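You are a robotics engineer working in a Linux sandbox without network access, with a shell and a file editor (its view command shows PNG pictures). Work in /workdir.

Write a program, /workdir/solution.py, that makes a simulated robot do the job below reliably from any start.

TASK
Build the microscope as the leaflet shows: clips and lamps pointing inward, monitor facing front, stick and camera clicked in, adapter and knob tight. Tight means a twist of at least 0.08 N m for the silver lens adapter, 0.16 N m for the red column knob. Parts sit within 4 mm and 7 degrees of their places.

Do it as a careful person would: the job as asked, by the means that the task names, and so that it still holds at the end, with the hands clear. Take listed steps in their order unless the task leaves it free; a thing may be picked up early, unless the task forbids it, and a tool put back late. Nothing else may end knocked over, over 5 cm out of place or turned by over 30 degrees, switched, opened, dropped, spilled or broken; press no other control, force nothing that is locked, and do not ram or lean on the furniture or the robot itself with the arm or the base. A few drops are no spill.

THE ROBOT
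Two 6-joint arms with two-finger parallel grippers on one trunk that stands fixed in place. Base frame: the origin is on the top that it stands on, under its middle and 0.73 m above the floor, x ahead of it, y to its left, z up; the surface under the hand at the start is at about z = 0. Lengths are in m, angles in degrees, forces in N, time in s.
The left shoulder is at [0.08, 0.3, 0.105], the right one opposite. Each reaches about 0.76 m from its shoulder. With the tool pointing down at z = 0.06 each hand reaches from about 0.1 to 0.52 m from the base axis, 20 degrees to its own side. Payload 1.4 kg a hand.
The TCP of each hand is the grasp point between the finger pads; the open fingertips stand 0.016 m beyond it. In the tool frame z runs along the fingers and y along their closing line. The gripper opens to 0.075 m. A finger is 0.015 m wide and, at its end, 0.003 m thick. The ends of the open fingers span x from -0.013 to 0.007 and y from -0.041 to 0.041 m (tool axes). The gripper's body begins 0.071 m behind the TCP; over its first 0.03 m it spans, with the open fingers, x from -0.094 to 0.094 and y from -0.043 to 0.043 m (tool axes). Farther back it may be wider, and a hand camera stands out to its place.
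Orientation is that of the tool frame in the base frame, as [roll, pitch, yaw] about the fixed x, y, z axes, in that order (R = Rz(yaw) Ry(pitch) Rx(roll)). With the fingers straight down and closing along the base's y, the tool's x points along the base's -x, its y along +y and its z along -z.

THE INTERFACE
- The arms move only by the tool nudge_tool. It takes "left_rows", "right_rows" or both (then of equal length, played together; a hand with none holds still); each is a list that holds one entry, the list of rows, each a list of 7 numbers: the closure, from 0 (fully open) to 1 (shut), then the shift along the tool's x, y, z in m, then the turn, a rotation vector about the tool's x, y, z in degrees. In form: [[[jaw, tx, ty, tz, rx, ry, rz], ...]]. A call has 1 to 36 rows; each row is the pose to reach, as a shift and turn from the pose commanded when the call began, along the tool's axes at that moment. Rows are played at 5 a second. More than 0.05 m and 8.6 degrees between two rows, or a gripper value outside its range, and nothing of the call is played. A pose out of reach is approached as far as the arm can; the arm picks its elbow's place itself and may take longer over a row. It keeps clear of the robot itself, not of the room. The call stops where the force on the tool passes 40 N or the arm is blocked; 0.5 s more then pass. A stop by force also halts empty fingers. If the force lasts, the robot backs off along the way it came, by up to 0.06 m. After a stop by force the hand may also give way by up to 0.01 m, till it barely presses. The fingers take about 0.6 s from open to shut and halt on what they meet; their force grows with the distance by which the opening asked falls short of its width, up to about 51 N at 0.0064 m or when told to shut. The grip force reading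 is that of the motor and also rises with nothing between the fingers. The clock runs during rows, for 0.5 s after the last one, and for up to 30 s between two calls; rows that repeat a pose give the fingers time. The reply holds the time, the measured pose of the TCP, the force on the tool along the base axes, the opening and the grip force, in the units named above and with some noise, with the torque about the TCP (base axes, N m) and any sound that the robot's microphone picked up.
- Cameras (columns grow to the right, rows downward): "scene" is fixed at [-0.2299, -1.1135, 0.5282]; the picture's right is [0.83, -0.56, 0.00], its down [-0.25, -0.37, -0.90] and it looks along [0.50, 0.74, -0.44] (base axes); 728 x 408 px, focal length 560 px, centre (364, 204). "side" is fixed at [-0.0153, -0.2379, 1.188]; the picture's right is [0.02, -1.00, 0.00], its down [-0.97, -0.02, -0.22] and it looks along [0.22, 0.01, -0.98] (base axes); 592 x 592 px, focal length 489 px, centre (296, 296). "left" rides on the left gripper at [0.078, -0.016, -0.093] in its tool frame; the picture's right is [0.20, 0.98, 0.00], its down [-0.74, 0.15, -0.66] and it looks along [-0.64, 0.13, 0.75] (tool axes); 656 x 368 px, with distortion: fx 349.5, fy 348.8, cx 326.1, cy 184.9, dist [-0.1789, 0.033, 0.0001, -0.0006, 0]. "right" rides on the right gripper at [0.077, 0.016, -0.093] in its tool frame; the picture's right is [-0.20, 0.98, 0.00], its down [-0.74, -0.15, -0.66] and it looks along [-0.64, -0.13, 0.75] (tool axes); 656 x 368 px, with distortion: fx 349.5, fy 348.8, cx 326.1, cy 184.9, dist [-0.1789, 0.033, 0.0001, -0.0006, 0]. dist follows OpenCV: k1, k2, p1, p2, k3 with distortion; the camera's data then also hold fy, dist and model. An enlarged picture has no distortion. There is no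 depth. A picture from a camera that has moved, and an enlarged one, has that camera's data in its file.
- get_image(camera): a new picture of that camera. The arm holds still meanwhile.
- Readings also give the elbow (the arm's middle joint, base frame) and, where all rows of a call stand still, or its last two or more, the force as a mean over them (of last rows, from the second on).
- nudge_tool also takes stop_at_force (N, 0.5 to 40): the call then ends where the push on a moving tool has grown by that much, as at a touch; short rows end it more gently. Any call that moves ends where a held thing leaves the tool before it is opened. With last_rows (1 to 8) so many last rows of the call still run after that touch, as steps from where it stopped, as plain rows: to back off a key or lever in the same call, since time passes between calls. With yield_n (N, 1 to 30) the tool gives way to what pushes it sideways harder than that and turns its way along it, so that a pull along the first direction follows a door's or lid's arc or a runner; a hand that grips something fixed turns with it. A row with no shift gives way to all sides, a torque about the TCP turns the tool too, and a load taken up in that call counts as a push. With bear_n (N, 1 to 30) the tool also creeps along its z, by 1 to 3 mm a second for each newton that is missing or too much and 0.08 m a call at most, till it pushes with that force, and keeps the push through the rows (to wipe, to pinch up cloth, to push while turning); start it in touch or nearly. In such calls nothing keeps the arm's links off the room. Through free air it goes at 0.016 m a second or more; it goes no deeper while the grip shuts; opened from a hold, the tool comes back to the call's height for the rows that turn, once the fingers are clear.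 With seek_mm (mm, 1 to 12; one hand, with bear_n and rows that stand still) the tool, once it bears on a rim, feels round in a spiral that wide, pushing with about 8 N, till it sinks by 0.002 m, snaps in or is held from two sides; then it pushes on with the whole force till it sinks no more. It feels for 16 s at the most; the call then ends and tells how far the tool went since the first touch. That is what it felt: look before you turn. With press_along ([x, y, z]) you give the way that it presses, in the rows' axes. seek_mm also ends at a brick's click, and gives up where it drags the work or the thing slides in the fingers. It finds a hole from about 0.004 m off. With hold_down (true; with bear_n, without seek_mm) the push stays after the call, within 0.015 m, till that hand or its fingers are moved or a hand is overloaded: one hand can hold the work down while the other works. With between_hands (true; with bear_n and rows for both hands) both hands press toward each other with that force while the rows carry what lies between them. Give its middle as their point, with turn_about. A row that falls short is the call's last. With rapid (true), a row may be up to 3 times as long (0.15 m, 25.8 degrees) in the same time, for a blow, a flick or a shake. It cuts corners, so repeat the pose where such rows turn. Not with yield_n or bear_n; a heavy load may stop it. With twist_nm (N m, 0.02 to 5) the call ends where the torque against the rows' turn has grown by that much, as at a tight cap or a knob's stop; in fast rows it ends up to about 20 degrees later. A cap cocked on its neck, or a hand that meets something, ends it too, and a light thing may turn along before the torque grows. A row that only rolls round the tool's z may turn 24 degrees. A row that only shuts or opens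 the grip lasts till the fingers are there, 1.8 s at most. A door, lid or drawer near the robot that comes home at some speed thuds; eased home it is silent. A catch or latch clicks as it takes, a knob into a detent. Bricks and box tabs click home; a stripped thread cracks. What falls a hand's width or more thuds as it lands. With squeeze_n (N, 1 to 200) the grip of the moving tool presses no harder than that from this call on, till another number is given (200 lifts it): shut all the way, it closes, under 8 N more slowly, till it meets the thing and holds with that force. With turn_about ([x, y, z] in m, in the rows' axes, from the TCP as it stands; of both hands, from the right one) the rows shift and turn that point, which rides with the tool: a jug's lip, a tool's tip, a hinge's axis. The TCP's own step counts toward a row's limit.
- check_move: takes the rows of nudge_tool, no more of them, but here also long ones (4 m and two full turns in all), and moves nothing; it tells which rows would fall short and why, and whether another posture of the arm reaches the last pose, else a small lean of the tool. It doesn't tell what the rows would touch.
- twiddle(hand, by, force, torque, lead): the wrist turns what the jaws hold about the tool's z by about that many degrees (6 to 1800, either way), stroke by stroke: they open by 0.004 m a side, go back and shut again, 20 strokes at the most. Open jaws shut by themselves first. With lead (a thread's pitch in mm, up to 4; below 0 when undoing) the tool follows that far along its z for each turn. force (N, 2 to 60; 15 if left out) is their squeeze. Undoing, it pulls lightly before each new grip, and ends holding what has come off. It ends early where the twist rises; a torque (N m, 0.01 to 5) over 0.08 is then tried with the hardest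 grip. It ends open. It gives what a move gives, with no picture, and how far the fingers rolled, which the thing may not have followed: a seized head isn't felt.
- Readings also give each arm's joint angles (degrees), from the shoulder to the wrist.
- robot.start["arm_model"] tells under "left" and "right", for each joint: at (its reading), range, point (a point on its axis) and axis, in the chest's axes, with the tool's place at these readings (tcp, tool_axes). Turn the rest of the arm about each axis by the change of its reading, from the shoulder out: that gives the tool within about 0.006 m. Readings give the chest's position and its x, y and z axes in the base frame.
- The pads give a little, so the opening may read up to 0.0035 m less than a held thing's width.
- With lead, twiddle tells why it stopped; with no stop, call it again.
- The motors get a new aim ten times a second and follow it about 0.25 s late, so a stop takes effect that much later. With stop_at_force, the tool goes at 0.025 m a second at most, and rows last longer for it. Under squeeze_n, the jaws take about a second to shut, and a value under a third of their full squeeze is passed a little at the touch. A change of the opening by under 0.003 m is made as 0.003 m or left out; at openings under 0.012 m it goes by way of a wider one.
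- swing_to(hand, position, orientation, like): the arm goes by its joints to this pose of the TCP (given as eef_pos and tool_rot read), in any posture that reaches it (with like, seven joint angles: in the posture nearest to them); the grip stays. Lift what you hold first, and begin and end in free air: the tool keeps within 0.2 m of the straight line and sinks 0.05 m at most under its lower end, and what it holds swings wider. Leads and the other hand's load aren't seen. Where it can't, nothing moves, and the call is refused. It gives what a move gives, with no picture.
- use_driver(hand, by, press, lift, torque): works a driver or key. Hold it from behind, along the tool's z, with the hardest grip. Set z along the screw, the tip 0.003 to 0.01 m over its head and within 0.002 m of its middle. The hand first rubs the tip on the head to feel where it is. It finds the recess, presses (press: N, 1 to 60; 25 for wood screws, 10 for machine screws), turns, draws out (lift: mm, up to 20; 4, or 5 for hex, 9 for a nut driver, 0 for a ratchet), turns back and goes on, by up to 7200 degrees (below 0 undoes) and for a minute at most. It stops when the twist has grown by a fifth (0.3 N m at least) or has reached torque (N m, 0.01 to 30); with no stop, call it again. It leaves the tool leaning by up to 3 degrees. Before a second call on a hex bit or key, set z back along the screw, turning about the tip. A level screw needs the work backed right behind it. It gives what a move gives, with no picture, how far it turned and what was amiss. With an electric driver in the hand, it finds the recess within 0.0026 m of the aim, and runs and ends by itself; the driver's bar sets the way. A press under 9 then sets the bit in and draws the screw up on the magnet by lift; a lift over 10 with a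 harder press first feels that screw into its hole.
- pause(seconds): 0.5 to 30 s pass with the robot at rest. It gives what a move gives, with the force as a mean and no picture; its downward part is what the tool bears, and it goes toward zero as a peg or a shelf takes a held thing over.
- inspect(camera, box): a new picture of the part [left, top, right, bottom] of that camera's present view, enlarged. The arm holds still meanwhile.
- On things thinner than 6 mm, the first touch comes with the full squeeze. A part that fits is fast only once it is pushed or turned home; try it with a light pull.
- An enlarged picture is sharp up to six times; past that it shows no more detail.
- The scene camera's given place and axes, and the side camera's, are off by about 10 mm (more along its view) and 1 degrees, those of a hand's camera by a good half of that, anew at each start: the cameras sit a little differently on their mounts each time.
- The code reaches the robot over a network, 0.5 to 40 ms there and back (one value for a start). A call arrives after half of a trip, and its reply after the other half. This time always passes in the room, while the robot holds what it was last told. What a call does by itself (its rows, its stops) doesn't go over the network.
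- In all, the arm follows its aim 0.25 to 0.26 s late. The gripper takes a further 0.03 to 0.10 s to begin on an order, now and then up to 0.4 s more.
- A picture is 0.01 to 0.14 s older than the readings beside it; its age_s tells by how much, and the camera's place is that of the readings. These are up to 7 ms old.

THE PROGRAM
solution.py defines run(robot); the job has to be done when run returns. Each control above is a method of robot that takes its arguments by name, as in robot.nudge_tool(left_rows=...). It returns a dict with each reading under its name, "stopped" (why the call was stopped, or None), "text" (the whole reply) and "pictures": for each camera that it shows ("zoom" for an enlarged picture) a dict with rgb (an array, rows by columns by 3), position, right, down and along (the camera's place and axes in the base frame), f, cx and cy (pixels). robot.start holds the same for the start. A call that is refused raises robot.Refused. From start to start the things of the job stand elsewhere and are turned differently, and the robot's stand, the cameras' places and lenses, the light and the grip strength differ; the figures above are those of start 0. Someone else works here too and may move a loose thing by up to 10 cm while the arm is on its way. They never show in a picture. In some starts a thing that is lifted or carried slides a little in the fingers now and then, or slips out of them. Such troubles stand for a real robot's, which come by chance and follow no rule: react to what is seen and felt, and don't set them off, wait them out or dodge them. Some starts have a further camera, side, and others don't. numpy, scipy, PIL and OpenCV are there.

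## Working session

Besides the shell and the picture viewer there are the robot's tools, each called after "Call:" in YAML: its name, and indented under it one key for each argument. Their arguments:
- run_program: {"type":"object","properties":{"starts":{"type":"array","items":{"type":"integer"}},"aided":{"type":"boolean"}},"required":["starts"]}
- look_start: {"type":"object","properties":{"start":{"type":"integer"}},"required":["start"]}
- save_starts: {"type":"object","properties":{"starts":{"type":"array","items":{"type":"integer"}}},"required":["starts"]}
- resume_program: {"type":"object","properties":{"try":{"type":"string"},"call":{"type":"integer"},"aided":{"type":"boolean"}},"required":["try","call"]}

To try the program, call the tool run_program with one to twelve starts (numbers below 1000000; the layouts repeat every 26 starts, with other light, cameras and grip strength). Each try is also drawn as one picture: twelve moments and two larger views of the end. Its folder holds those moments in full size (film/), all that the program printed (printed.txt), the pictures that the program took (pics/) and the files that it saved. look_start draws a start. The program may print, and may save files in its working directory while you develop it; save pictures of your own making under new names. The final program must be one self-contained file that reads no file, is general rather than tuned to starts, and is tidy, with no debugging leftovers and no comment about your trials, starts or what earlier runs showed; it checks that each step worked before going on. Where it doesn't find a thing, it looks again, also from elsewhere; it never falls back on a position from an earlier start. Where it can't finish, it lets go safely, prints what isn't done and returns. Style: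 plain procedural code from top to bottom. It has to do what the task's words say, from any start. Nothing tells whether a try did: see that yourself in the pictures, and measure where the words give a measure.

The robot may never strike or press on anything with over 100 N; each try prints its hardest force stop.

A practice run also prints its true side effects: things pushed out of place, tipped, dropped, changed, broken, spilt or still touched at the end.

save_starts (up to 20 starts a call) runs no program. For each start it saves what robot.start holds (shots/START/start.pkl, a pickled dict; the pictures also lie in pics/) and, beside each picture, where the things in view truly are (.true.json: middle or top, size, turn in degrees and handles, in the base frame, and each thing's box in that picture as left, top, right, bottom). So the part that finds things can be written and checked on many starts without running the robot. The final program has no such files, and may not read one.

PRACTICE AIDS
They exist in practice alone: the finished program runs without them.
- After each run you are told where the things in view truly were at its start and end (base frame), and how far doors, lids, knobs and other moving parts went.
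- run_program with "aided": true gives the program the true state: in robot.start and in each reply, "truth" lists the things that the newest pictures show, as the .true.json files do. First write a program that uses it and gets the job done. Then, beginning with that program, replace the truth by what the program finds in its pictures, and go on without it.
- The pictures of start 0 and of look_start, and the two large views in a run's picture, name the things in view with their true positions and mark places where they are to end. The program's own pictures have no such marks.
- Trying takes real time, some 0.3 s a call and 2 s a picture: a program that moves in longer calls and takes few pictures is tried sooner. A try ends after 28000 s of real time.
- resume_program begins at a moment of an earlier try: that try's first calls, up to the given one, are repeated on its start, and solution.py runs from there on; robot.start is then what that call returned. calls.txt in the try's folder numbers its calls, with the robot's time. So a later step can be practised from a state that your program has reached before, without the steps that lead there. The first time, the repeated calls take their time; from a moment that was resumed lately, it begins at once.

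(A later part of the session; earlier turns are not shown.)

```bash
cd /workdir; cat src/90_hands.py | cut -c1-200 | sed -n 330,450p; cat src/95_build.py
```

```text
    def grip_anew():
        """Takes the part at the start of a stroke, high enough for the fingers to stay off what is under it."""
        for higher in (2, 4, 6):
            press(arm, 0)
            set_jaw(arm, load.width + LOOSER)
            load.pose = inv(raised(load.grip, higher * MM))
            play(arm, joints_at(np.linspace(yaw if higher == 2 else first, first, 15)))
            set_jaw(arm, 0)
            if holds(arm, load.width - 1):
                return
        raise Trouble(f"the {load.name} is not between the fingers")

    first, last = stroke_range(arm, joints_at)
    while turned < whole + 900 and first - last >= 15:
        if yaw <= last:
            grip_anew()
            yaw = first
        late = turned > whole - 300 or (turned > whole / 2 and running[-1] > np.median(running) + wanted)
        by = min(yaw - last, 8 if late else 40)
        path = joints_at(np.linspace(yaw, yaw - by, 2 + by // 5)[1:])
        reply = play(arm, path, lean_for(arm, path, goal[:3, 3], -UP * (step.push if late else 3)))
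        yaw, turned = yaw - by, turned + by
        if turned < 200 and np.linalg.norm((goal - held_pose(arm))[:2, 3]) > 7.5 * MM:
            break
        (ending if late else running).append(twist_of(reply, arm, goal))
        if len(ending) >= 3 and np.mean(ending[-3:]) > np.median(running) + wanted:
            return True
    return False


def gap_to_seat(arm, name, step, seat):
    """How far a part is from its seat (1 at 3 mm or 5 degrees), seen from here or from a clearer view; None if not seen."""
    job, gaps = arm.job, []
    for looker in (None, arm, other_arm(arm), arm):
        if looker:
            make_room(looker)
            joints, share = clear_view(looker, (name, step.parent))
            if share < 0.1:
                continue
            travel(looker, joints)
        seen = see_on_parent(looker or arm, name, step.parent, (1, 1), ((2, 2, 6), (2, 2, 6)))
        if seen is not None:
            off = to_vector(inv(seat) @ seen) * [1, 1, 1, 1, 1, PARTS[step.kind].turn and step.kind != "clip"]
            gaps.append(max(np.linalg.norm(off[:3]) / (3 * MM), np.linalg.norm(off[3:]) / (5 * DEG)))
            if gaps[-1] < 1 or len(gaps) == 2:
                break
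    return min(gaps, default=None)


def insert(arm, step, seat):
    """Puts the held part into a seat, lets go of it and checks that it sits well."""
    job, load = arm.job, arm.load
    make_room(arm)
    travel(arm, hovering(arm, raised(job.places[step.parent] @ seat, step.depth + 5 * MM)))
    snaps, rest = job.snaps, pose(seat[:3, 3], yaw_of(seat) * DEG * UP) @ step.sag
    for attempt in range(6):
        goal = line_up(arm, step, seat, attempt > 1)
        home = engage(arm, step, goal, 0.3 * MM * attempt) and (
            screw(arm, step, goal) if step.thread else click_in(arm, snaps) if step.clicks else slide_home(arm, step, goal))
        press(arm, 0)
        if home:
            job.places[load.name] = job.places[step.parent] @ rest
            let_go(arm)
            gap = gap_to_seat(arm, load.name, step, rest)
            if gap is None:
                job.missing.append(load.name)
                raise Trouble(f"the {load.name} is not seen in its seat")
            if gap < 1 and (job.snaps > snaps or not step.clicks):
                return
            make_room(arm)
            come_in(arm, load.name, job.places[load.name], load.grip, load.width + LOOSER)
            close_on(arm, load.name, load.grip, load.width)
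        move_to_height(arm, goal, step.depth + 5 * MM)
    raise Trouble(f"the {load.name} does not go in")


def clip_turn(job, name, goal):
    """How far a clip is turned on its pin, in degrees."""
    for arm in sorted(job.arms.values(), key=lambda arm: np.linalg.norm((tool(arm) - goal)[:3, 3])) * 2:
        make_room(arm)
        joints, share = clear_view(arm, (name,))
        if share > 0.3:
            travel(arm, joints)
            turn = tongue_turn(arm, name, goal)
            if turn is not None:
                return turn
    raise Trouble("its tongue is not seen")


def turn_clip(job, name, goal):
    """Takes a clip by the top of its hub, in the grip that has the most room, and turns it to a goal."""
    place, width = job.places[name], PARTS["clip"].pinches[0][1]
    around, tilt, lean = DEG * job.rng.uniform((0, -100, -12), (360, 100, 12), (16000, 3)).T
    grips = (pose(12 * MM * UP, np.outer(around, UP)) @ pose(turn=np.outer(lean, (1, 0, 0)))
             @ pose(turn=np.outer(tilt, (0, 1, 0))) @ FINGERS_DOWN @ pose(-PAD))
    opening, others = width + OPENINGS[-1], {other: T for other, T in job.places.items() if other != name}
    grips = above_floor(grips, 0, opening)
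    costs = {arm: strain(arm, np.array([place, goal])[:, None] @ grips, opening, others, 0).max(0) + np.abs(lean)
             for arm in job.arms.values()}
    arm = min(costs, key=lambda arm: costs[arm].min())
    if np.isinf(costs[arm].min()):
        raise Trouble("there is no room to take it")
    make_room(arm)
    grip = grips[costs[arm].argmin()]
    come_in(arm, name, place, grip, opening)
    close_on(arm, name, grip, width)
    try:
        turn = yaw_of(inv(place) @ goal) + np.clip(yaw_of(inv(held_pose(arm)) @ place), -10, 10)
        glide(arm, turned_about(tool(arm), held_pose(arm)[:3, 3], turn), step=0.004)
        press(arm, 0)
    finally:
        job.places[name] = goal
        let_go(arm)


# ---------------------------------------------------------------------------------------------------
# The build
# ---------------------------------------------------------------------------------------------------

def stand_at(arm, rest):
    """Puts the held part down on the table or, if it has a peg, back into its holder."""
    job, name = arm.job, arm.load.name
    make_room(arm)
    if kind_of(name) not in PEGS:
        return put_down(arm, rest)
    seat = inv(job.places["holder"]) @ rest
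    insert(arm, step(kind_of(name), "holder", seat, -shape_of(name).corners[:, 2].min() / MM), seat)
    job.contents["holder"][name] = seat


def lay_down(arm):
    """Puts the held part down at the spot that the arm reaches best."""
    places, load = obstacles(arm), arm.load
    rests = np.array([rest for rests, free in resting_places(arm.job, load.name, places) for rest in rests[free]])
    costs = strain_on_table(arm, rests, Record(poses=load.grip[None], widths=np.array([load.width])), places)[:, 0]
    if np.isinf(costs.min()):
        raise Trouble(f"there is no place to put the {load.name} down")
    stand_at(arm, rests[costs.argmin()])


def carry_out(plan):
    if np.isinf(plan.cost):
        raise Trouble(f"no grasp leads the {plan.name} to its seat")
    if not plan.arm.load:
        take(plan)
    if plan.move and plan.move.taker:
        hand_over(plan.arm, plan.move)
    elif plan.move:
        stand_at(plan.arm, plan.move.place)


def loads(job):
    return [arm.load.name for arm in job.arms.values() if arm.load]


def fetch(job, step):
    """Gets a part for a step into a hand that can put it in. Gives that arm."""
    for _ in range(5):
        plan = min((plan_moves(job, name, step) for name in loads(job) or waiting(job, step)), key=lambda plan: plan.cost)
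        grip = plan.grip
        carry_out(plan)
        if not plan.move and np.array_equal(plan.arm.load.grip, grip):
            return plan.arm
    raise Trouble(f"no grasp leads the {step.kind} to its seat")


def install(job, step):
    """Does one step of the leaflet, after moving aside the parts that it would shut in."""
    for name, steps in [] if loads(job) else list(shut_in(job)):
        plan = plan_moves(job, name, steps[-1], places_after(job, steps[:-1]))
        if np.isfinite(plan.cost):
            carry_out(plan)
    arm = fetch(job, step)
    load, goals = arm.load, job.places[step.parent] @ step.seats
    costs = strain_at_goal(arm, goals, load.grip[None], np.array([load.width]), step, obstacles(arm))
    insert(arm, step, step.seats[costs[:, 0].argmin()])
    job.done[step] = load.name


def free_hands(job):
    """After a trouble, notes what the hands have lost and takes them clear of the work."""
    for arm in job.arms.values():
        if arm.load and not holds(arm, arm.load.width):
            job.places[arm.load.name] = held_pose(arm)
            job.missing.append(arm.load.name)
            arm.load, width = None, arm.load.width
            set_jaw(arm, width + LOOSER)
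        if arm.load:
            lift_clear(arm)
        elif room_at(arm, arm.joints) < 0.01:
            set_jaw(arm, max(arm.jaw, arm.opening + LOOSER))
            play(arm, straight_line(arm, backed(tool(arm), 0.04)))


def persist(job, step):
    """Tries a step until it is done, each time finding first whatever has gone missing."""
    for attempt in range(8):
        try:
            job.failures = attempt
            if attempt:
                free_hands(job)
                follow_base(job)
            for arm in job.arms.values():
                if arm.load and (kind_of(arm.load.name) != step.kind or attempt % 3 == 2):
                    lay_down(arm)
            while job.missing:
                find_again(job, job.missing[0])
                del job.missing[0]
            return install(job, step)
        except (Trouble, job.robot.Refused) as trouble:
            print(f"Fitting the {step.kind}: {trouble}.")
    raise Trouble(f"the {step.kind} could not be fitted")


def straighten_clips(job, tolerance):
    """Sees to it that the clips, which turn freely on their pins, point inward within some degrees."""
    for step, name in job.done.items():
        for _ in range(8 if step.kind == "clip" else 0):
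            try:
                goal = job.places["base"] @ step.seat
                turn = clip_turn(job, name, goal)
                job.places[name] = goal @ at(yaw=turn)
                if abs(turn) < tolerance:
                    break
                turn_clip(job, name, goal @ at(yaw=turn - np.clip(turn, -60, 60)))
            except (Trouble, job.robot.Refused) as trouble:
                print(f"Straightening the {name}: {trouble}.")
                free_hands(job)


def build(job):
    """Works through the leaflet. A part that was heard to pop out of its catch is fitted again."""
    for _ in range(len(LEAFLET) + 3):
        step = steps_left(job)[0]
        persist(job, step)
        clicked = [done for done in job.done if done.clicks]
        if job.snaps < len(clicked):
            job.missing.append(job.done.pop(clicked[-1]))
        if step in CLIP_CHECKS:
            straighten_clips(job, CLIP_CHECKS[step])
        if not steps_left(job):
            return
    raise Trouble("a part does not stay in its catch")


def withdraw(job):
    """Puts down what the hands hold and takes them out of the way."""
    for arm in job.arms.values():
        try:
            free_hands(job)
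            if arm.load:
                lay_down(arm)
            park(arm)
        except (Trouble, job.robot.Refused) as trouble:
            print(f"The {arm.hand} arm stays where it is: {trouble}.")


def run(robot):
    job = begin(robot)
    try:
        for arm in job.arms.values():
            rise(arm)
        for arm in job.arms.values():
            make_room(arm)
            find_mount(arm)
        find_base(job)
        survey(job)
        build(job)
        print("The microscope is built.")
    except (Trouble, robot.Refused) as trouble:
        print(f"Stopped: {trouble}. Not fitted: {', '.join(step.kind for step in steps_left(job))}.")
    withdraw(job)
```

```bash
cd /workdir; cat src/80_plan.py; cat src/30_kit.py
```

```text
# ---------------------------------------------------------------------------------------------------
# Choosing grasps that lead from where a part lies to where it goes
# ---------------------------------------------------------------------------------------------------

PAD = MM * np.array([-2, 0, 7])                                   # the spot of the fingers that pinches
TIPS = MM * np.array([(5.7, 0, 15.7), (-7.5, 0, 15.7)])
BACK = pose(np.outer([0, -0.017, -0.035], UP))                    # the way in and out along the fingers
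WIDER = 16                                                        # opening beyond a part's width, to come round it
LOOSER = 10                                                       # the same, to leave it
OPENINGS = (WIDER, LOOSER, 7)
EXTRA_MOVE = 0.45                                                 # cost of handing a part over or putting it down


def above_floor(T, floor=0, opening=0):
    """Tool poses raised as far as the fingertips need."""
    lowest = apply(T, TIPS)[..., 2].min(-1) - np.abs(T[..., 2, 1]) * opening * MM / 2
    return raised(T, np.maximum(0, floor + 2 * MM - lowest))


def hand_balls(hand, width, grip):
    """Centres and radii of the balls round an open hand on its way in to a grip."""
    balls = arm_balls(hand, width + WIDER)
    balls = balls[balls[:, 0] == 6]
    return apply(grip @ BACK[::2], balls[:, 1:4]).reshape(-1, 3), np.tile(balls[:, 4], 2)


@lru_cache(None)
def grips_for(kind, hand, fallen=False):
    """The ways to hold a part: tool poses in its frame, the widths pinched and a cost for being second best."""
    found, tilts = [], range(-180, 180, 6) if fallen else range(-102, 103, 6)
    pinches = [(np.eye(4), *pinch) for pinch in PARTS[kind].pinches]
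    pinches += [(ACROSS, *pinch) for pinch in PARTS[kind].edgewise if fallen]
    for side, cost, width, points, azimuths in pinches:
        for point, azimuth, tilt in product(points, azimuths, tilts):
            grip = at(*point) @ side @ at(yaw=azimuth - 90) @ pose(turn=(0, tilt * DEG, 0)) @ FINGERS_DOWN @ pose(-PAD)
            grip = above_floor(grip)
            centres, radii = hand_balls(hand, width, grip)
            gap = (distances(centres, SHAPES[kind].solids) - radii).min()
            if gap > 2.5 * MM:
                found.append((grip, width, cost + 0.001 * abs(tilt) + 0.05 * (tilt > 0) + 0.3 * (gap < 4 * MM)))
    poses, widths, costs = map(np.array, zip(*found))
    return Record(poses=poses, widths=widths, costs=costs)


def strain_of(ease, least=0.1):
    return np.where(ease > least, 1.5 * (1 - np.minimum(ease, 1)) ** 2, np.inf)


def strain(arm, tools, openings, places, lift, lean=0):
    """How hard it is to come in to tool poses and lift from them: 0 with room to spare, infinite if it cannot be done.

    On its way in the tool may lean a little to spare a joint, and on its way up by lean degrees.
    With each failed try at a step, less room will do."""
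    shares, least = np.array([0.3, 0.6, 1]), 0.1 - 0.12 * arm.job.failures
    ease = np.where(joint_room(arm, joints_for(arm, tools)) > 0, 1.0, -1)
    tools, openings, near = tools[ease > 0, None], np.broadcast_to(openings, ease.shape)[ease > 0], ease > 0
    joints = joints_for(arm, np.concatenate([tools @ BACK, raised(tools, lift * shares)], 1))
    room = joint_room(arm, joints) / DEG + np.r_[0, 4, 9, lean * shares]
    each = np.where(swing_is_safe(joints), room / 8, -1).min(1)
    for opening in np.unique(openings):
        some = (each > least) & (openings == opening)
        if some.any():
            each[some] = np.minimum(each[some], clearance(arm, joints[some], opening, places, enough=5 * MM).min(1) / (5 * MM))
    ease[near] = each
    return strain_of(ease, least)


def skewed(grips, twist, lean):
    """Grips that come in turned about the vertical and leaning sideways; a light part turns with the closing fingers."""
    pinch = apply(grips, [PAD])[..., 0, :]
    return pose(pinch) @ at(yaw=twist) @ pose(turn=lean * DEG * np.cross(grips[..., :3, 1], UP)) @ pose(-pinch) @ grips


def strain_on_table(arm, rests, grips, places, twist=0, lean=0, floor=0):
    plain, openings = rests[:, None] @ grips.poses, grips.widths + WIDER + abs(twist)
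    slant, tools = np.abs(plain[..., 2, 1]), above_floor(skewed(plain, twist, lean), floor, openings)
    tools[(slant > 0.25) & (tools[..., 2, 3] > plain[..., 2, 3] + 2 * MM)] = np.nan
    return strain(arm, tools, openings, places, 0.03, 5) + abs(twist) / 20 + abs(lean) / 10 + slant / 2


def strain_at_goal(arm, goals, grips, widths, step, places):
    """The strain at each of a step's goals, with that of leaning, of reaching far and of a screwed part's stroke."""
    tools = goals[:, None] @ grips
    each = strain(arm, tools, widths + LOOSER, places, step.depth + 4 * MM)
    joints = joints_for(arm, tools[np.isfinite(each)])
    pushing = own_clearance(arm, joints + lean_for(arm, joints, goals[0, :3, 3], -step.push * UP), 0)
    each[np.isfinite(each)] += np.clip(0.4 - pushing / 0.015, 0, 1) + 0.2 * np.maximum(0, gravity_torques(arm, joints)[:, 1] - 11)
    each += 2 * np.linalg.norm(step.seats[:, :2, 2], axis=1, keepdims=True)
    return np.max([np.roll(each, turn, 0) for turn in range(1 + step.stroke // 15)], 0)


def has_room(name, poses, places, margin):
    """At which poses a part keeps a margin to all else but the table."""
    S = shape_of(name)
    skin = apply(poses, np.vstack([S.corners[::2], S.inside[::2]])).reshape(-1, 3)
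    gaps = [distances(apply(inv(T), skin), shape_of(other).solids) for other, T in places.items() if other != "table"]
    return np.min(gaps, 0).reshape(len(poses), -1).min(1) > margin


def by_passing(job, name, grips, costs, places):
    """For each hand and grip, the least cost of going on by handing the part over in the air, and how that is done."""
    spots = job.rng.uniform((0.26, -0.15, 0.12), (0.42, 0.15, 0.24), (600, 3))
    leans = job.rng.normal(size=spots.shape) * job.rng.choice((0.25, 0.7, 1.3), (len(spots), 1), p=(0.4, 0.4, 0.2))
    meetings = pose(spots, leans) @ YAWS[job.rng.integers(len(YAWS), size=len(spots))]
    meetings, found = meetings[has_room(name, meetings, places, 0.03)][:320], {}
    for giver, taker in permutations(job.arms.values()):
        give, take, after = grips[giver.hand], grips[taker.hand], costs[taker.hand]
        best, moves = found[giver.hand] = np.full(len(give.poses), np.inf), np.full(len(give.poses), None)
        giving = np.full((len(meetings), len(best)), np.nan)
        hands = [hand_balls(giver.hand, width, grip) for width, grip in zip(give.widths, give.poses)]
        chosen = [j for j in np.argsort(after + job.rng.uniform(0, 0.1, len(after)))[:16] if np.isfinite(after[j])]
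        for j, turn in product(chosen, symmetries(name)[::max(1, len(symmetries(name)) // 4)]):
            grip, width = turn @ take.poses[j], take.widths[j]
            receiving = strain(taker, meetings @ grip, width + WIDER, places, 0.02)
            new = (receiving < 0.3) & np.isnan(giving[:, 0])
            giving[new] = strain(giver, meetings[new, None] @ give.poses, give.widths + WIDER, places, 0.02)
            both = np.nan_to_num(giving, nan=np.inf, posinf=np.inf) + receiving[:, None] + after[j] + EXTRA_MOVE
            centres, radii = hand_balls(taker.hand, width, grip)
            for i in np.flatnonzero(both.min(0) < np.minimum(best, costs[giver.hand])):
                gap = (cdist(hands[i][0], centres) - hands[i][1][:, None] - radii).min()
                cost = both[:, i].min() + strain_of(gap / (10 * MM))
                if cost < best[i]:
                    best[i] = cost
                    moves[i] = Record(taker=taker, grip=grip, width=width, place=meetings[both[:, i].argmin()])
    return found


def resting_places(job, name, places):
    """Up to ten spots where a part can stand, each as its poses at all yaws and which of them are free."""
    if kind_of(name) in PEGS:
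        return [(places["holder"] @ CONTENTS["holder"][name] @ YAWS, np.arange(0, 360, 15) % PEGS[kind_of(name)] == 0)]
    spots = [job.places[name][:3, 3] * (1, 1, 0), *job.rng.uniform((0.18, -0.65, 0), (0.45, 0.6, 0), (150, 3))]
    options = ((pose(spot) @ YAWS, has_room(name, pose(spot) @ YAWS, places, 0.025)) for spot in spots)
    return list(islice((option for option in options if option[1].mean() > 0.25), 10))


def by_resting(job, name, grips, costs, places, later):
    """The same for putting the part down, to be taken anew when things stand at their later places."""
    found = {hand: (np.full(len(g.poses), np.inf), np.full(len(g.poses), None)) for hand, g in grips.items()}
    alike = len(symmetries(name))
    for rests, free in resting_places(job, name, places):
        retaking = {hand: strain_on_table(job.arms[hand], rests, g, later) for hand, g in grips.items()}
        after = np.min([(retaking[hand] + costs[hand] + g.costs / 5).min(1) for hand, g in grips.items()], 0)
        after = np.where(free, np.tile(after.reshape(alike, -1).min(0), alike), np.inf)
        for hand, (best, moves) in found.items():
            putting = retaking[hand] if later is places else strain_on_table(job.arms[hand], rests, grips[hand], places)
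            total = putting + after[:, None] + EXTRA_MOVE
            for i in np.flatnonzero(total.min(0) < best):
                best[i], moves[i] = total[:, i].min(), Record(taker=None, place=rests[total[:, i].argmin()])
    return found


def arm_holding(job, name):
    return next((arm for arm in job.arms.values() if arm.load and arm.load.name == name), None)


def strain_to_take(job, name, grips, places, skews=((0, 0),)):
    """For each hand the cost of each grip on a lying part, by skew, by the part's turn and by grip."""
    rests, others = places[name] @ symmetries(name), {other: T for other, T in places.items() if other != name}
    floor = floor_under(name, places[name])
    return {hand: np.array([strain_on_table(job.arms[hand], rests, g, others, *skew, floor) for skew in skews]) + g.costs / 5
            for hand, g in grips.items()}


def skews_for(job, name, grips):
    """The twists and leans worth trying on a part: none while a plain grip does well, or where it stands on a peg."""
    if holder_round(job, name) and kind_of(name) in PEGS:
        return [(0, 0)]
    awkward = min(costs.min() for costs in strain_to_take(job, name, grips, job.places).values()) > 1
    twists = (0, 7, -7, 14, -14, 21, -21) if name == "monitor" or (awkward and PARTS[kind_of(name)].turn) else (0,)
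    return list(product(twists, (0, 7, -7, 14, -14) if awkward else (0,)))


def plan_moves(job, name, step, later=None):
    """How to take a part so that it can go into its seat, and what to do with it first where no one grasp does well.

    Given the places that things will have later, the plan is to put the part down where it will be easy to take."""
    places = {other: T for other, T in job.places.items() if other != name}
    then = {other: T for other, T in later.items() if other != name} if later else places
    arm, turns = arm_holding(job, name), symmetries(name)
    grips = {hand: grips_for(kind_of(name), hand, not arm and has_fallen(job, name)) for hand in job.arms}
    skews = [(0, 0)] if arm else skews_for(job, name, grips)
    if arm:
        g = grips[arm.hand]
        grips[arm.hand] = Record(poses=np.r_[[arm.load.grip], g.poses], widths=np.r_[arm.load.width, g.widths],
                                 costs=np.r_[0, g.costs])
        taking = {arm.hand: np.r_[0, g.costs + np.inf][None, None]}
    else:
        taking = {hand: each + job.rng.uniform(0, 0.1 * job.failures, each.shape)
                  for hand, each in strain_to_take(job, name, grips, job.places, skews).items()}
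    goals = then[step.parent] @ step.seats
    costs = {hand: strain_at_goal(job.arms[hand], goals, g.poses, g.widths, step, then).min(0) + g.costs
             for hand, g in grips.items()}
    moves = {hand: np.full(len(g.poses), None) for hand, g in grips.items()}
    for count in range(1, 5):
        least = min((taking[hand] + costs[hand]).min() for hand in taking)
        if not later and least < 0.2 + EXTRA_MOVE * (1 if count < 3 else 2.6):
            break
        found = by_passing(job, name, grips, costs, then) if count % 2 else by_resting(job, name, grips, costs, places, then)
        for hand, (new, how) in found.items():
            better = (new < costs[hand]) | bool(later and count == 2)
            costs[hand], moves[hand] = np.where(better, new, costs[hand]), np.where(better, how, moves[hand])
        if later and count == 2:
            break
    hand = min(taking, key=lambda hand: (taking[hand] + costs[hand]).min())
    total = taking[hand] + costs[hand]
    skew, turn, i = np.unravel_index(total.argmin(), total.shape)
    return Record(cost=total.min(), arm=job.arms[hand], name=name, place=job.places[name] @ turns[turn], move=moves[hand][i],
                  grip=grips[hand].poses[i], width=grips[hand].widths[i], skew=skews[skew])


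def waiting(job, step, used=()):
    """The parts that could serve for a step."""
    return [name for name in job.places if kind_of(name) == step.kind and name not in (*job.done.values(), *used)]


def places_after(job, steps):
    """Where things will be once these steps are done."""
    places, used = dict(job.places), []
    for step in steps:
        used.append(waiting(job, step, used)[0])
        places[used[-1]] = places[step.parent] @ step.seat
    return places


def shut_in(job):
    """The parts that the next step would make much harder to take, each with the steps up to its own."""
    steps = steps_left(job)
    for count, step in enumerate(steps):
        if step.kind != steps[0].kind and len(waiting(job, step)) == 1:
            name, = waiting(job, step)
            grips, then = {hand: grips_for(step.kind, hand) for hand in job.arms}, places_after(job, steps[:count])

            def least(places):
                return min(costs.min() for costs in strain_to_take(job, name, grips, places).values())

            if least(then) > 0.3 and min(least(then), least(places_after(job, steps[:1]))) > least(job.places) + 0.25:
                yield name, steps[:count + 1]


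# ---------------------------------------------------------------------------------------------------
# The kit. The base's frame lies under its middle, with x toward the column and y to the left.
# ---------------------------------------------------------------------------------------------------

DECK = 20.0                                                       # top of the base
COLUMN_X, COLUMN_TOP, STUD_TOP = 68.6, 188.0, 201.0
STAGE_X, PIN_Y, PIN_TOP, SOCKET_Y = -25.0, 45.0, 40.0, 80.0
SLOT_X, SLOT_Y = 52.0, 62.0
ACROSS = pose(turn=(-90 * DEG, 0, 0))                             # lays a drum along y
LAMP_HEAD = pose((22 * MM, 0, 68 * MM), (0, 2.24, 0))


def collar(half, height, colour):
    return cut(block(-half, half, -half, half, 0, height, colour), block(-11.4, 11.4, -11.4, 11.4, 0, height, edges="t"))


SHAPES = {
    "base": shape(
        cut(block(-94.8, 94.8, -100, 100, 4, DECK, "pale"),
            *[block(-6.2, 6.2, -6.2, 6.2, 8, DECK, edges="t", frame=at(STAGE_X, y)) for y in (SOCKET_Y, -SOCKET_Y)],
            block(-6.4, 6.4, -2.5, 2.5, 10, DECK, edges="t", frame=at(SLOT_X, SLOT_Y))),
        block(-10.9, 10.9, -10.9, 10.9, DECK, COLUMN_TOP, edges="ts", frame=at(COLUMN_X)),
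        drum(3.8, COLUMN_TOP, STUD_TOP, edges="ts", frame=at(COLUMN_X)),
        *[drum(2.4, DECK, PIN_TOP, edges="ts", frame=at(STAGE_X, y)) for y in (PIN_Y, -PIN_Y)]),
    "plate": shape(cut(block(-55, 55, -27.9, 27.9, 0, 10, "blue"),
                       *[drum(2.9, 0, 10, edges="t", frame=at(x)) for x in (PIN_Y, -PIN_Y)])),
    "clip": shape(cut(drum(7.5, 0, 14, "dark"), drum(2.85, 0, 14, edges="t")), block(6, 30, -4, 4, 0, 1.2, "any", "t"),
                  step=1 * MM),
    "holder": shape(block(-21, 21, -85.4, 85.4, 0, 18, "wood")),
    "stick": shape(rounded(9, 4.5, 36, 2, "red"), block(-5.7, 5.7, -2.2, 2.2, -10, 0, edges="bs"), step=1 * MM),
    "lamp": shape(rounded(11, 11, 24, 1.9, "dark"), block(-5.8, 5.8, -5.8, 5.8, -12, 0, edges="bs"),
                  drum(3.1, 24, 64, edges="s"), block(-3, 18, -3, 3, 66, 78, edges=""),
                  drum(8.5, -1.5, 7, "dark", "ts", LAMP_HEAD), drum(4, -7, -1.5, edges="", frame=LAMP_HEAD, top=8.5)),
    "long sleeve": shape(collar(15, 78, "dark")),
    "short sleeve": shape(collar(15, 46, "dark")),
    "focus arm": shape(
        collar(18.8, 28, "pale"), block(-73, -18.8, -12.9, 12.9, 0.5, 27.5, "pale", ""),
        cut(drum(25, 0, 28, "pale", frame=at(-93)), drum(18.3, 0, 28, edges="t", frame=at(-93))),
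        *[drum(11.8, 12.9 * side, 24 * side, "dark", "ts", at(-42.7, 0, 14) @ ACROSS) for side in (1, -1)],
        lines=[[(-71, y, z), (-18.8, y, z)] for y in (12.9, -12.9) for z in (0.5, 27.5)]),
    "lens": shape(drum(18, 0, 56.5, "dark", "bs"), drum(18, 9.5, 12.5, edges="tb"), drum(23, 56.5, 62.5),
                  drum(20, 62.5, 84, "dark", "bs"), drum(20, 84, 85.6, edges="t", top=19),
                  drum(12.1, 86, 91.7, "grey", top=12)),
    "adapter": shape(drum(17.8, 0, 15.25, "grey"), drum(11.5, 15.25, 22.5, "pale", "s"),
                     drum(11.5, 22.5, 24, edges="t", top=10)),
    "camera": shape(drum(21, 0, 36, "dark"), drum(21, 36, 39, edges="s"), drum(21, 39, 41, edges="t", top=19)),
    "bracket": shape(
        collar(18, 16, "grey"), block(18, 39.3, -10.4, 10.4, 0, 12.25, "grey", ""),
        cut(block(39.3, 147, -11.9, 11.9, 0, 21.7, "grey"), block(42.4, 144, -7.45, 7.45, 5, 21.7, edges="t")),
        lines=[[(18, y, z), (39.3, y, z)] for y in (10.4, -10.4) for z in (0, 12.25)]),
    "knob": shape(drum(13, 0, 4.4, edges="b"), drum(15.7, 4.4, 14.3, "red"), drum(15.7, 14.3, 18, "red", "t", top=13.9),
                  step=1 * MM),
    "stand": shape(block(-21.8, 21.8, -56, 56, 0, 18, "wood")),
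    "monitor": shape(rounded(7, 50, 80, 2, "any"), lines=[[(-7.2, -46, z), (-7.2, 46, z)] for z in (21.2, 77.2)]
                     + [[(-7.2, y, 21.2), (-7.2, y, 77.2)] for y in (46, -46)]),
    # The leaflet, the wall and the neighbouring kits, in the base's frame.
    "surroundings": shape(block(0, 150, -60, 420, 0, 310, edges="", frame=pose((0.175, 0, 0), (0, 33 * DEG, 0))),
                          block(400, 600, -900, 900, 0, 900, edges=""), block(-120, 400, 420, 1100, 0, 110, edges=""),
                          block(175, 400, 420, 1100, 0, 260, edges=""), block(-250, 400, -1100, -600, 0, 100, edges=""),
                          block(175, 400, -1100, -600, 0, 260, edges="")),
    # Room to keep out of while the loose parts, or even the base, have not been found.
    "loose parts": shape(block(-250, 400, -650, 550, 0, 100, edges="")),
    "anything": shape(block(120, 900, -900, 900, 0, 220, edges=""), block(540, 900, -900, 900, 0, 300, edges=""),
                      block(640, 900, -900, 900, 0, 900, edges="")),
    "table": shape(block(-900, 900, -1200, 1200, -100, 0, edges="")),
    # The robot's own mast, and an arm's foot below its shoulder.
    "mast": shape(drum(55, 0, 70, edges=""), block(-200, 30, -35, 35, 0, 900, edges="")),
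    "foot": shape(drum(52, -105, 35, edges=""), block(-38, 38, -102, 102, -105, -97, edges="")),
}


# What stands in the wooden holders, and where.
CONTENTS = {"holder": {"stick": at(0, -60, 18), "first lamp": at(0, 0, 18), "second lamp": at(0, 60, 18)},
            "stand": {"monitor": at(z=5)}}
# The parts that stand on a peg, and the steps by which they can be turned in the holder.
PEGS = {"stick": 180, "lamp": 90}
# The things that lie loose on the table, the plainest first.
LOOSE = ["holder", "stand", "plate", "knob", "focus arm", "bracket", "camera", "lens", "long sleeve", "short sleeve",
         "adapter", "first clip", "second clip"]


def part(turn, *pinches, reversible=False, edgewise=()):
    """The turn after which a part looks the same (0 if round), its pinches (cost, width, points, closing directions),
    whether it may go either way up, and the pinches that close along its height."""
    return Record(turn=turn, pinches=pinches, reversible=reversible, edgewise=edgewise)


PARTS = {
    "holder": part(180),
    "stand": part(180),
    "plate": part(180, (0, 55.8, [(0, 0, 5)], [90]), reversible=True,
                  edgewise=[(0.1, 10, [(0, 20, 5), (30, 20, 5), (-30, 20, 5), (48, 15, 5), (-48, 15, 5)], [90, 270])]),
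    "clip": part(360, (0, 15, [(0, 0, 13)], [90, 270]), (0.05, 15, [(0, 0, 13)], [30, 60, 120, 150, 210, 240, 300, 330])),
    "stick": part(180, (0, 8.8, [(0, 0, 20)], [90]), (0.1, 17.8, [(0, 0, 20)], [0])),
    "lamp": part(360, (0, 21.6, [(0, 0, 14)], [90, 270]), (0.05, 21.6, [(0, 0, 14)], [0, 180]),
                 (0.8, 6.2, [(0, 0, 45)], [90, 270])),
    "long sleeve": part(90, (0, 30, [(0, 0, 56)], [90]), (0.05, 30, [(0, 0, 68), (7, 0, 68), (0, 0, 73)], [90]),
                        reversible=True),
    "short sleeve": part(90, (0, 30, [(0, 0, 24)], [90]), (0.05, 30, [(0, 0, 37), (7, 0, 37), (-7, 0, 37)], [90]),
                         reversible=True),
    "focus arm": part(360, (0, 37.6, [(-4, 0, 15)], [90, 270]), (0.1, 37.6, [(-10, 0, 19)], [90, 270]),
                      (0.3, 48, [(-42.7, 0, 14)], [90, 270])),
    "lens": part(0, (0, 40, [(0, 0, 78)], [0])),
    "adapter": part(0, (0, 35.6, [(0, 0, 13)], [0])),
    "camera": part(0, (0, 42, [(0, 0, 18), (0, 0, 30)], [0])),
    "bracket": part(360, (0, 36, [(4, 0, 8)], [90, 270]), (0.05, 36, [(-8, 0, 8)], [90, 270]),
                    (0.25, 23.8, [(50, 0, 12)], [90, 270]), (0.4, 23.8, [(75, 0, 12), (100, 0, 12)], [90, 270])),
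    "knob": part(0, (0, 31.4, [(0, 0, 12.5)], [0])),
    "monitor": part(360, (0, 14, [(0, 0, 66)], [0, 180]),
                    (0.1, 14, [(0, y, z) for y in (42, -42) for z in (30, 50, 72)], [0, 180]),
                    (0.3, 14, [(0, 47, 55), (0, 47, 70)], [0])),
}


def kind_of(name):
    return re.sub("^(first|second|left|right) ", "", name)


def shape_of(name):
    return SHAPES[kind_of(name)]


def symmetries(name):
    return YAWS[::PARTS[kind_of(name)].turn // 15 or 1]


def step(kind, parent, seat, depth, free=3.5, push=6, sag=0, leans=(0,), clicks=False, thread=None):
    """A part, the thing that takes it, its seat on that thing, how far it comes down into the seat, the least that it
    drops in freely (mm), the push that it needs, how it tips when let go and how it may lean going in (degrees).
    A thread is given by its turn in degrees and the twist to reach, with a margin."""
    seats = np.vstack([seat @ symmetries(kind) @ pose(turn=(0, lean * DEG, 0)) for lean in leans])
    return Record(kind=kind, parent=parent, seat=seat, seats=seats, depth=depth * MM, free=free * MM, push=push,
                  clicks=clicks, thread=thread, stroke=45 if thread else 0, sag=pose(turn=(0, sag * DEG, 0)))


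LEAFLET = [
    step("plate", "base", at(STAGE_X, 0, DECK, 90), 20),
    step("clip", "base", at(STAGE_X, PIN_Y, 30, -90), 10),
    step("clip", "base", at(STAGE_X, -PIN_Y, 30, 90), 10),
    step("stick", "base", at(SLOT_X, SLOT_Y, DECK), 10, free=1.8, push=15, clicks=True),
    step("lamp", "base", at(STAGE_X, SOCKET_Y, DECK, -90), 12),
    step("lamp", "base", at(STAGE_X, -SOCKET_Y, DECK, 90), 12),
    step("long sleeve", "base", at(COLUMN_X, 0, DECK), 168),
    step("focus arm", "base", at(COLUMN_X, 0, 98.4), 90, sag=-1.8),
    step("lens", "focus arm", at(-93, 0, -29), 56.5),
    step("adapter", "lens", at(0, 0, 86), 6, push=17, thread=(1050, 0.12)),
    step("camera", "adapter", at(0, 0, 15.25), 7.5, free=2.8, push=22, clicks=True),
    step("short sleeve", "base", at(COLUMN_X, 0, 126.6), 61.5),
    step("bracket", "base", at(COLUMN_X, 0, 172.8, -90), 15.2, sag=2.5),
    step("knob", "base", at(COLUMN_X, 0, 189), 12, push=4, thread=(2100, 0.27)),
    step("monitor", "bracket", at(93.2, 0, 5, 90), 17, leans=(0, 3, -3, 5, -5)),
]
# The steps after which the clips are checked, with the degrees by which they may be off.
CLIP_CHECKS = {LEAFLET[2]: 3, LEAFLET[-1]: 5.5}
```

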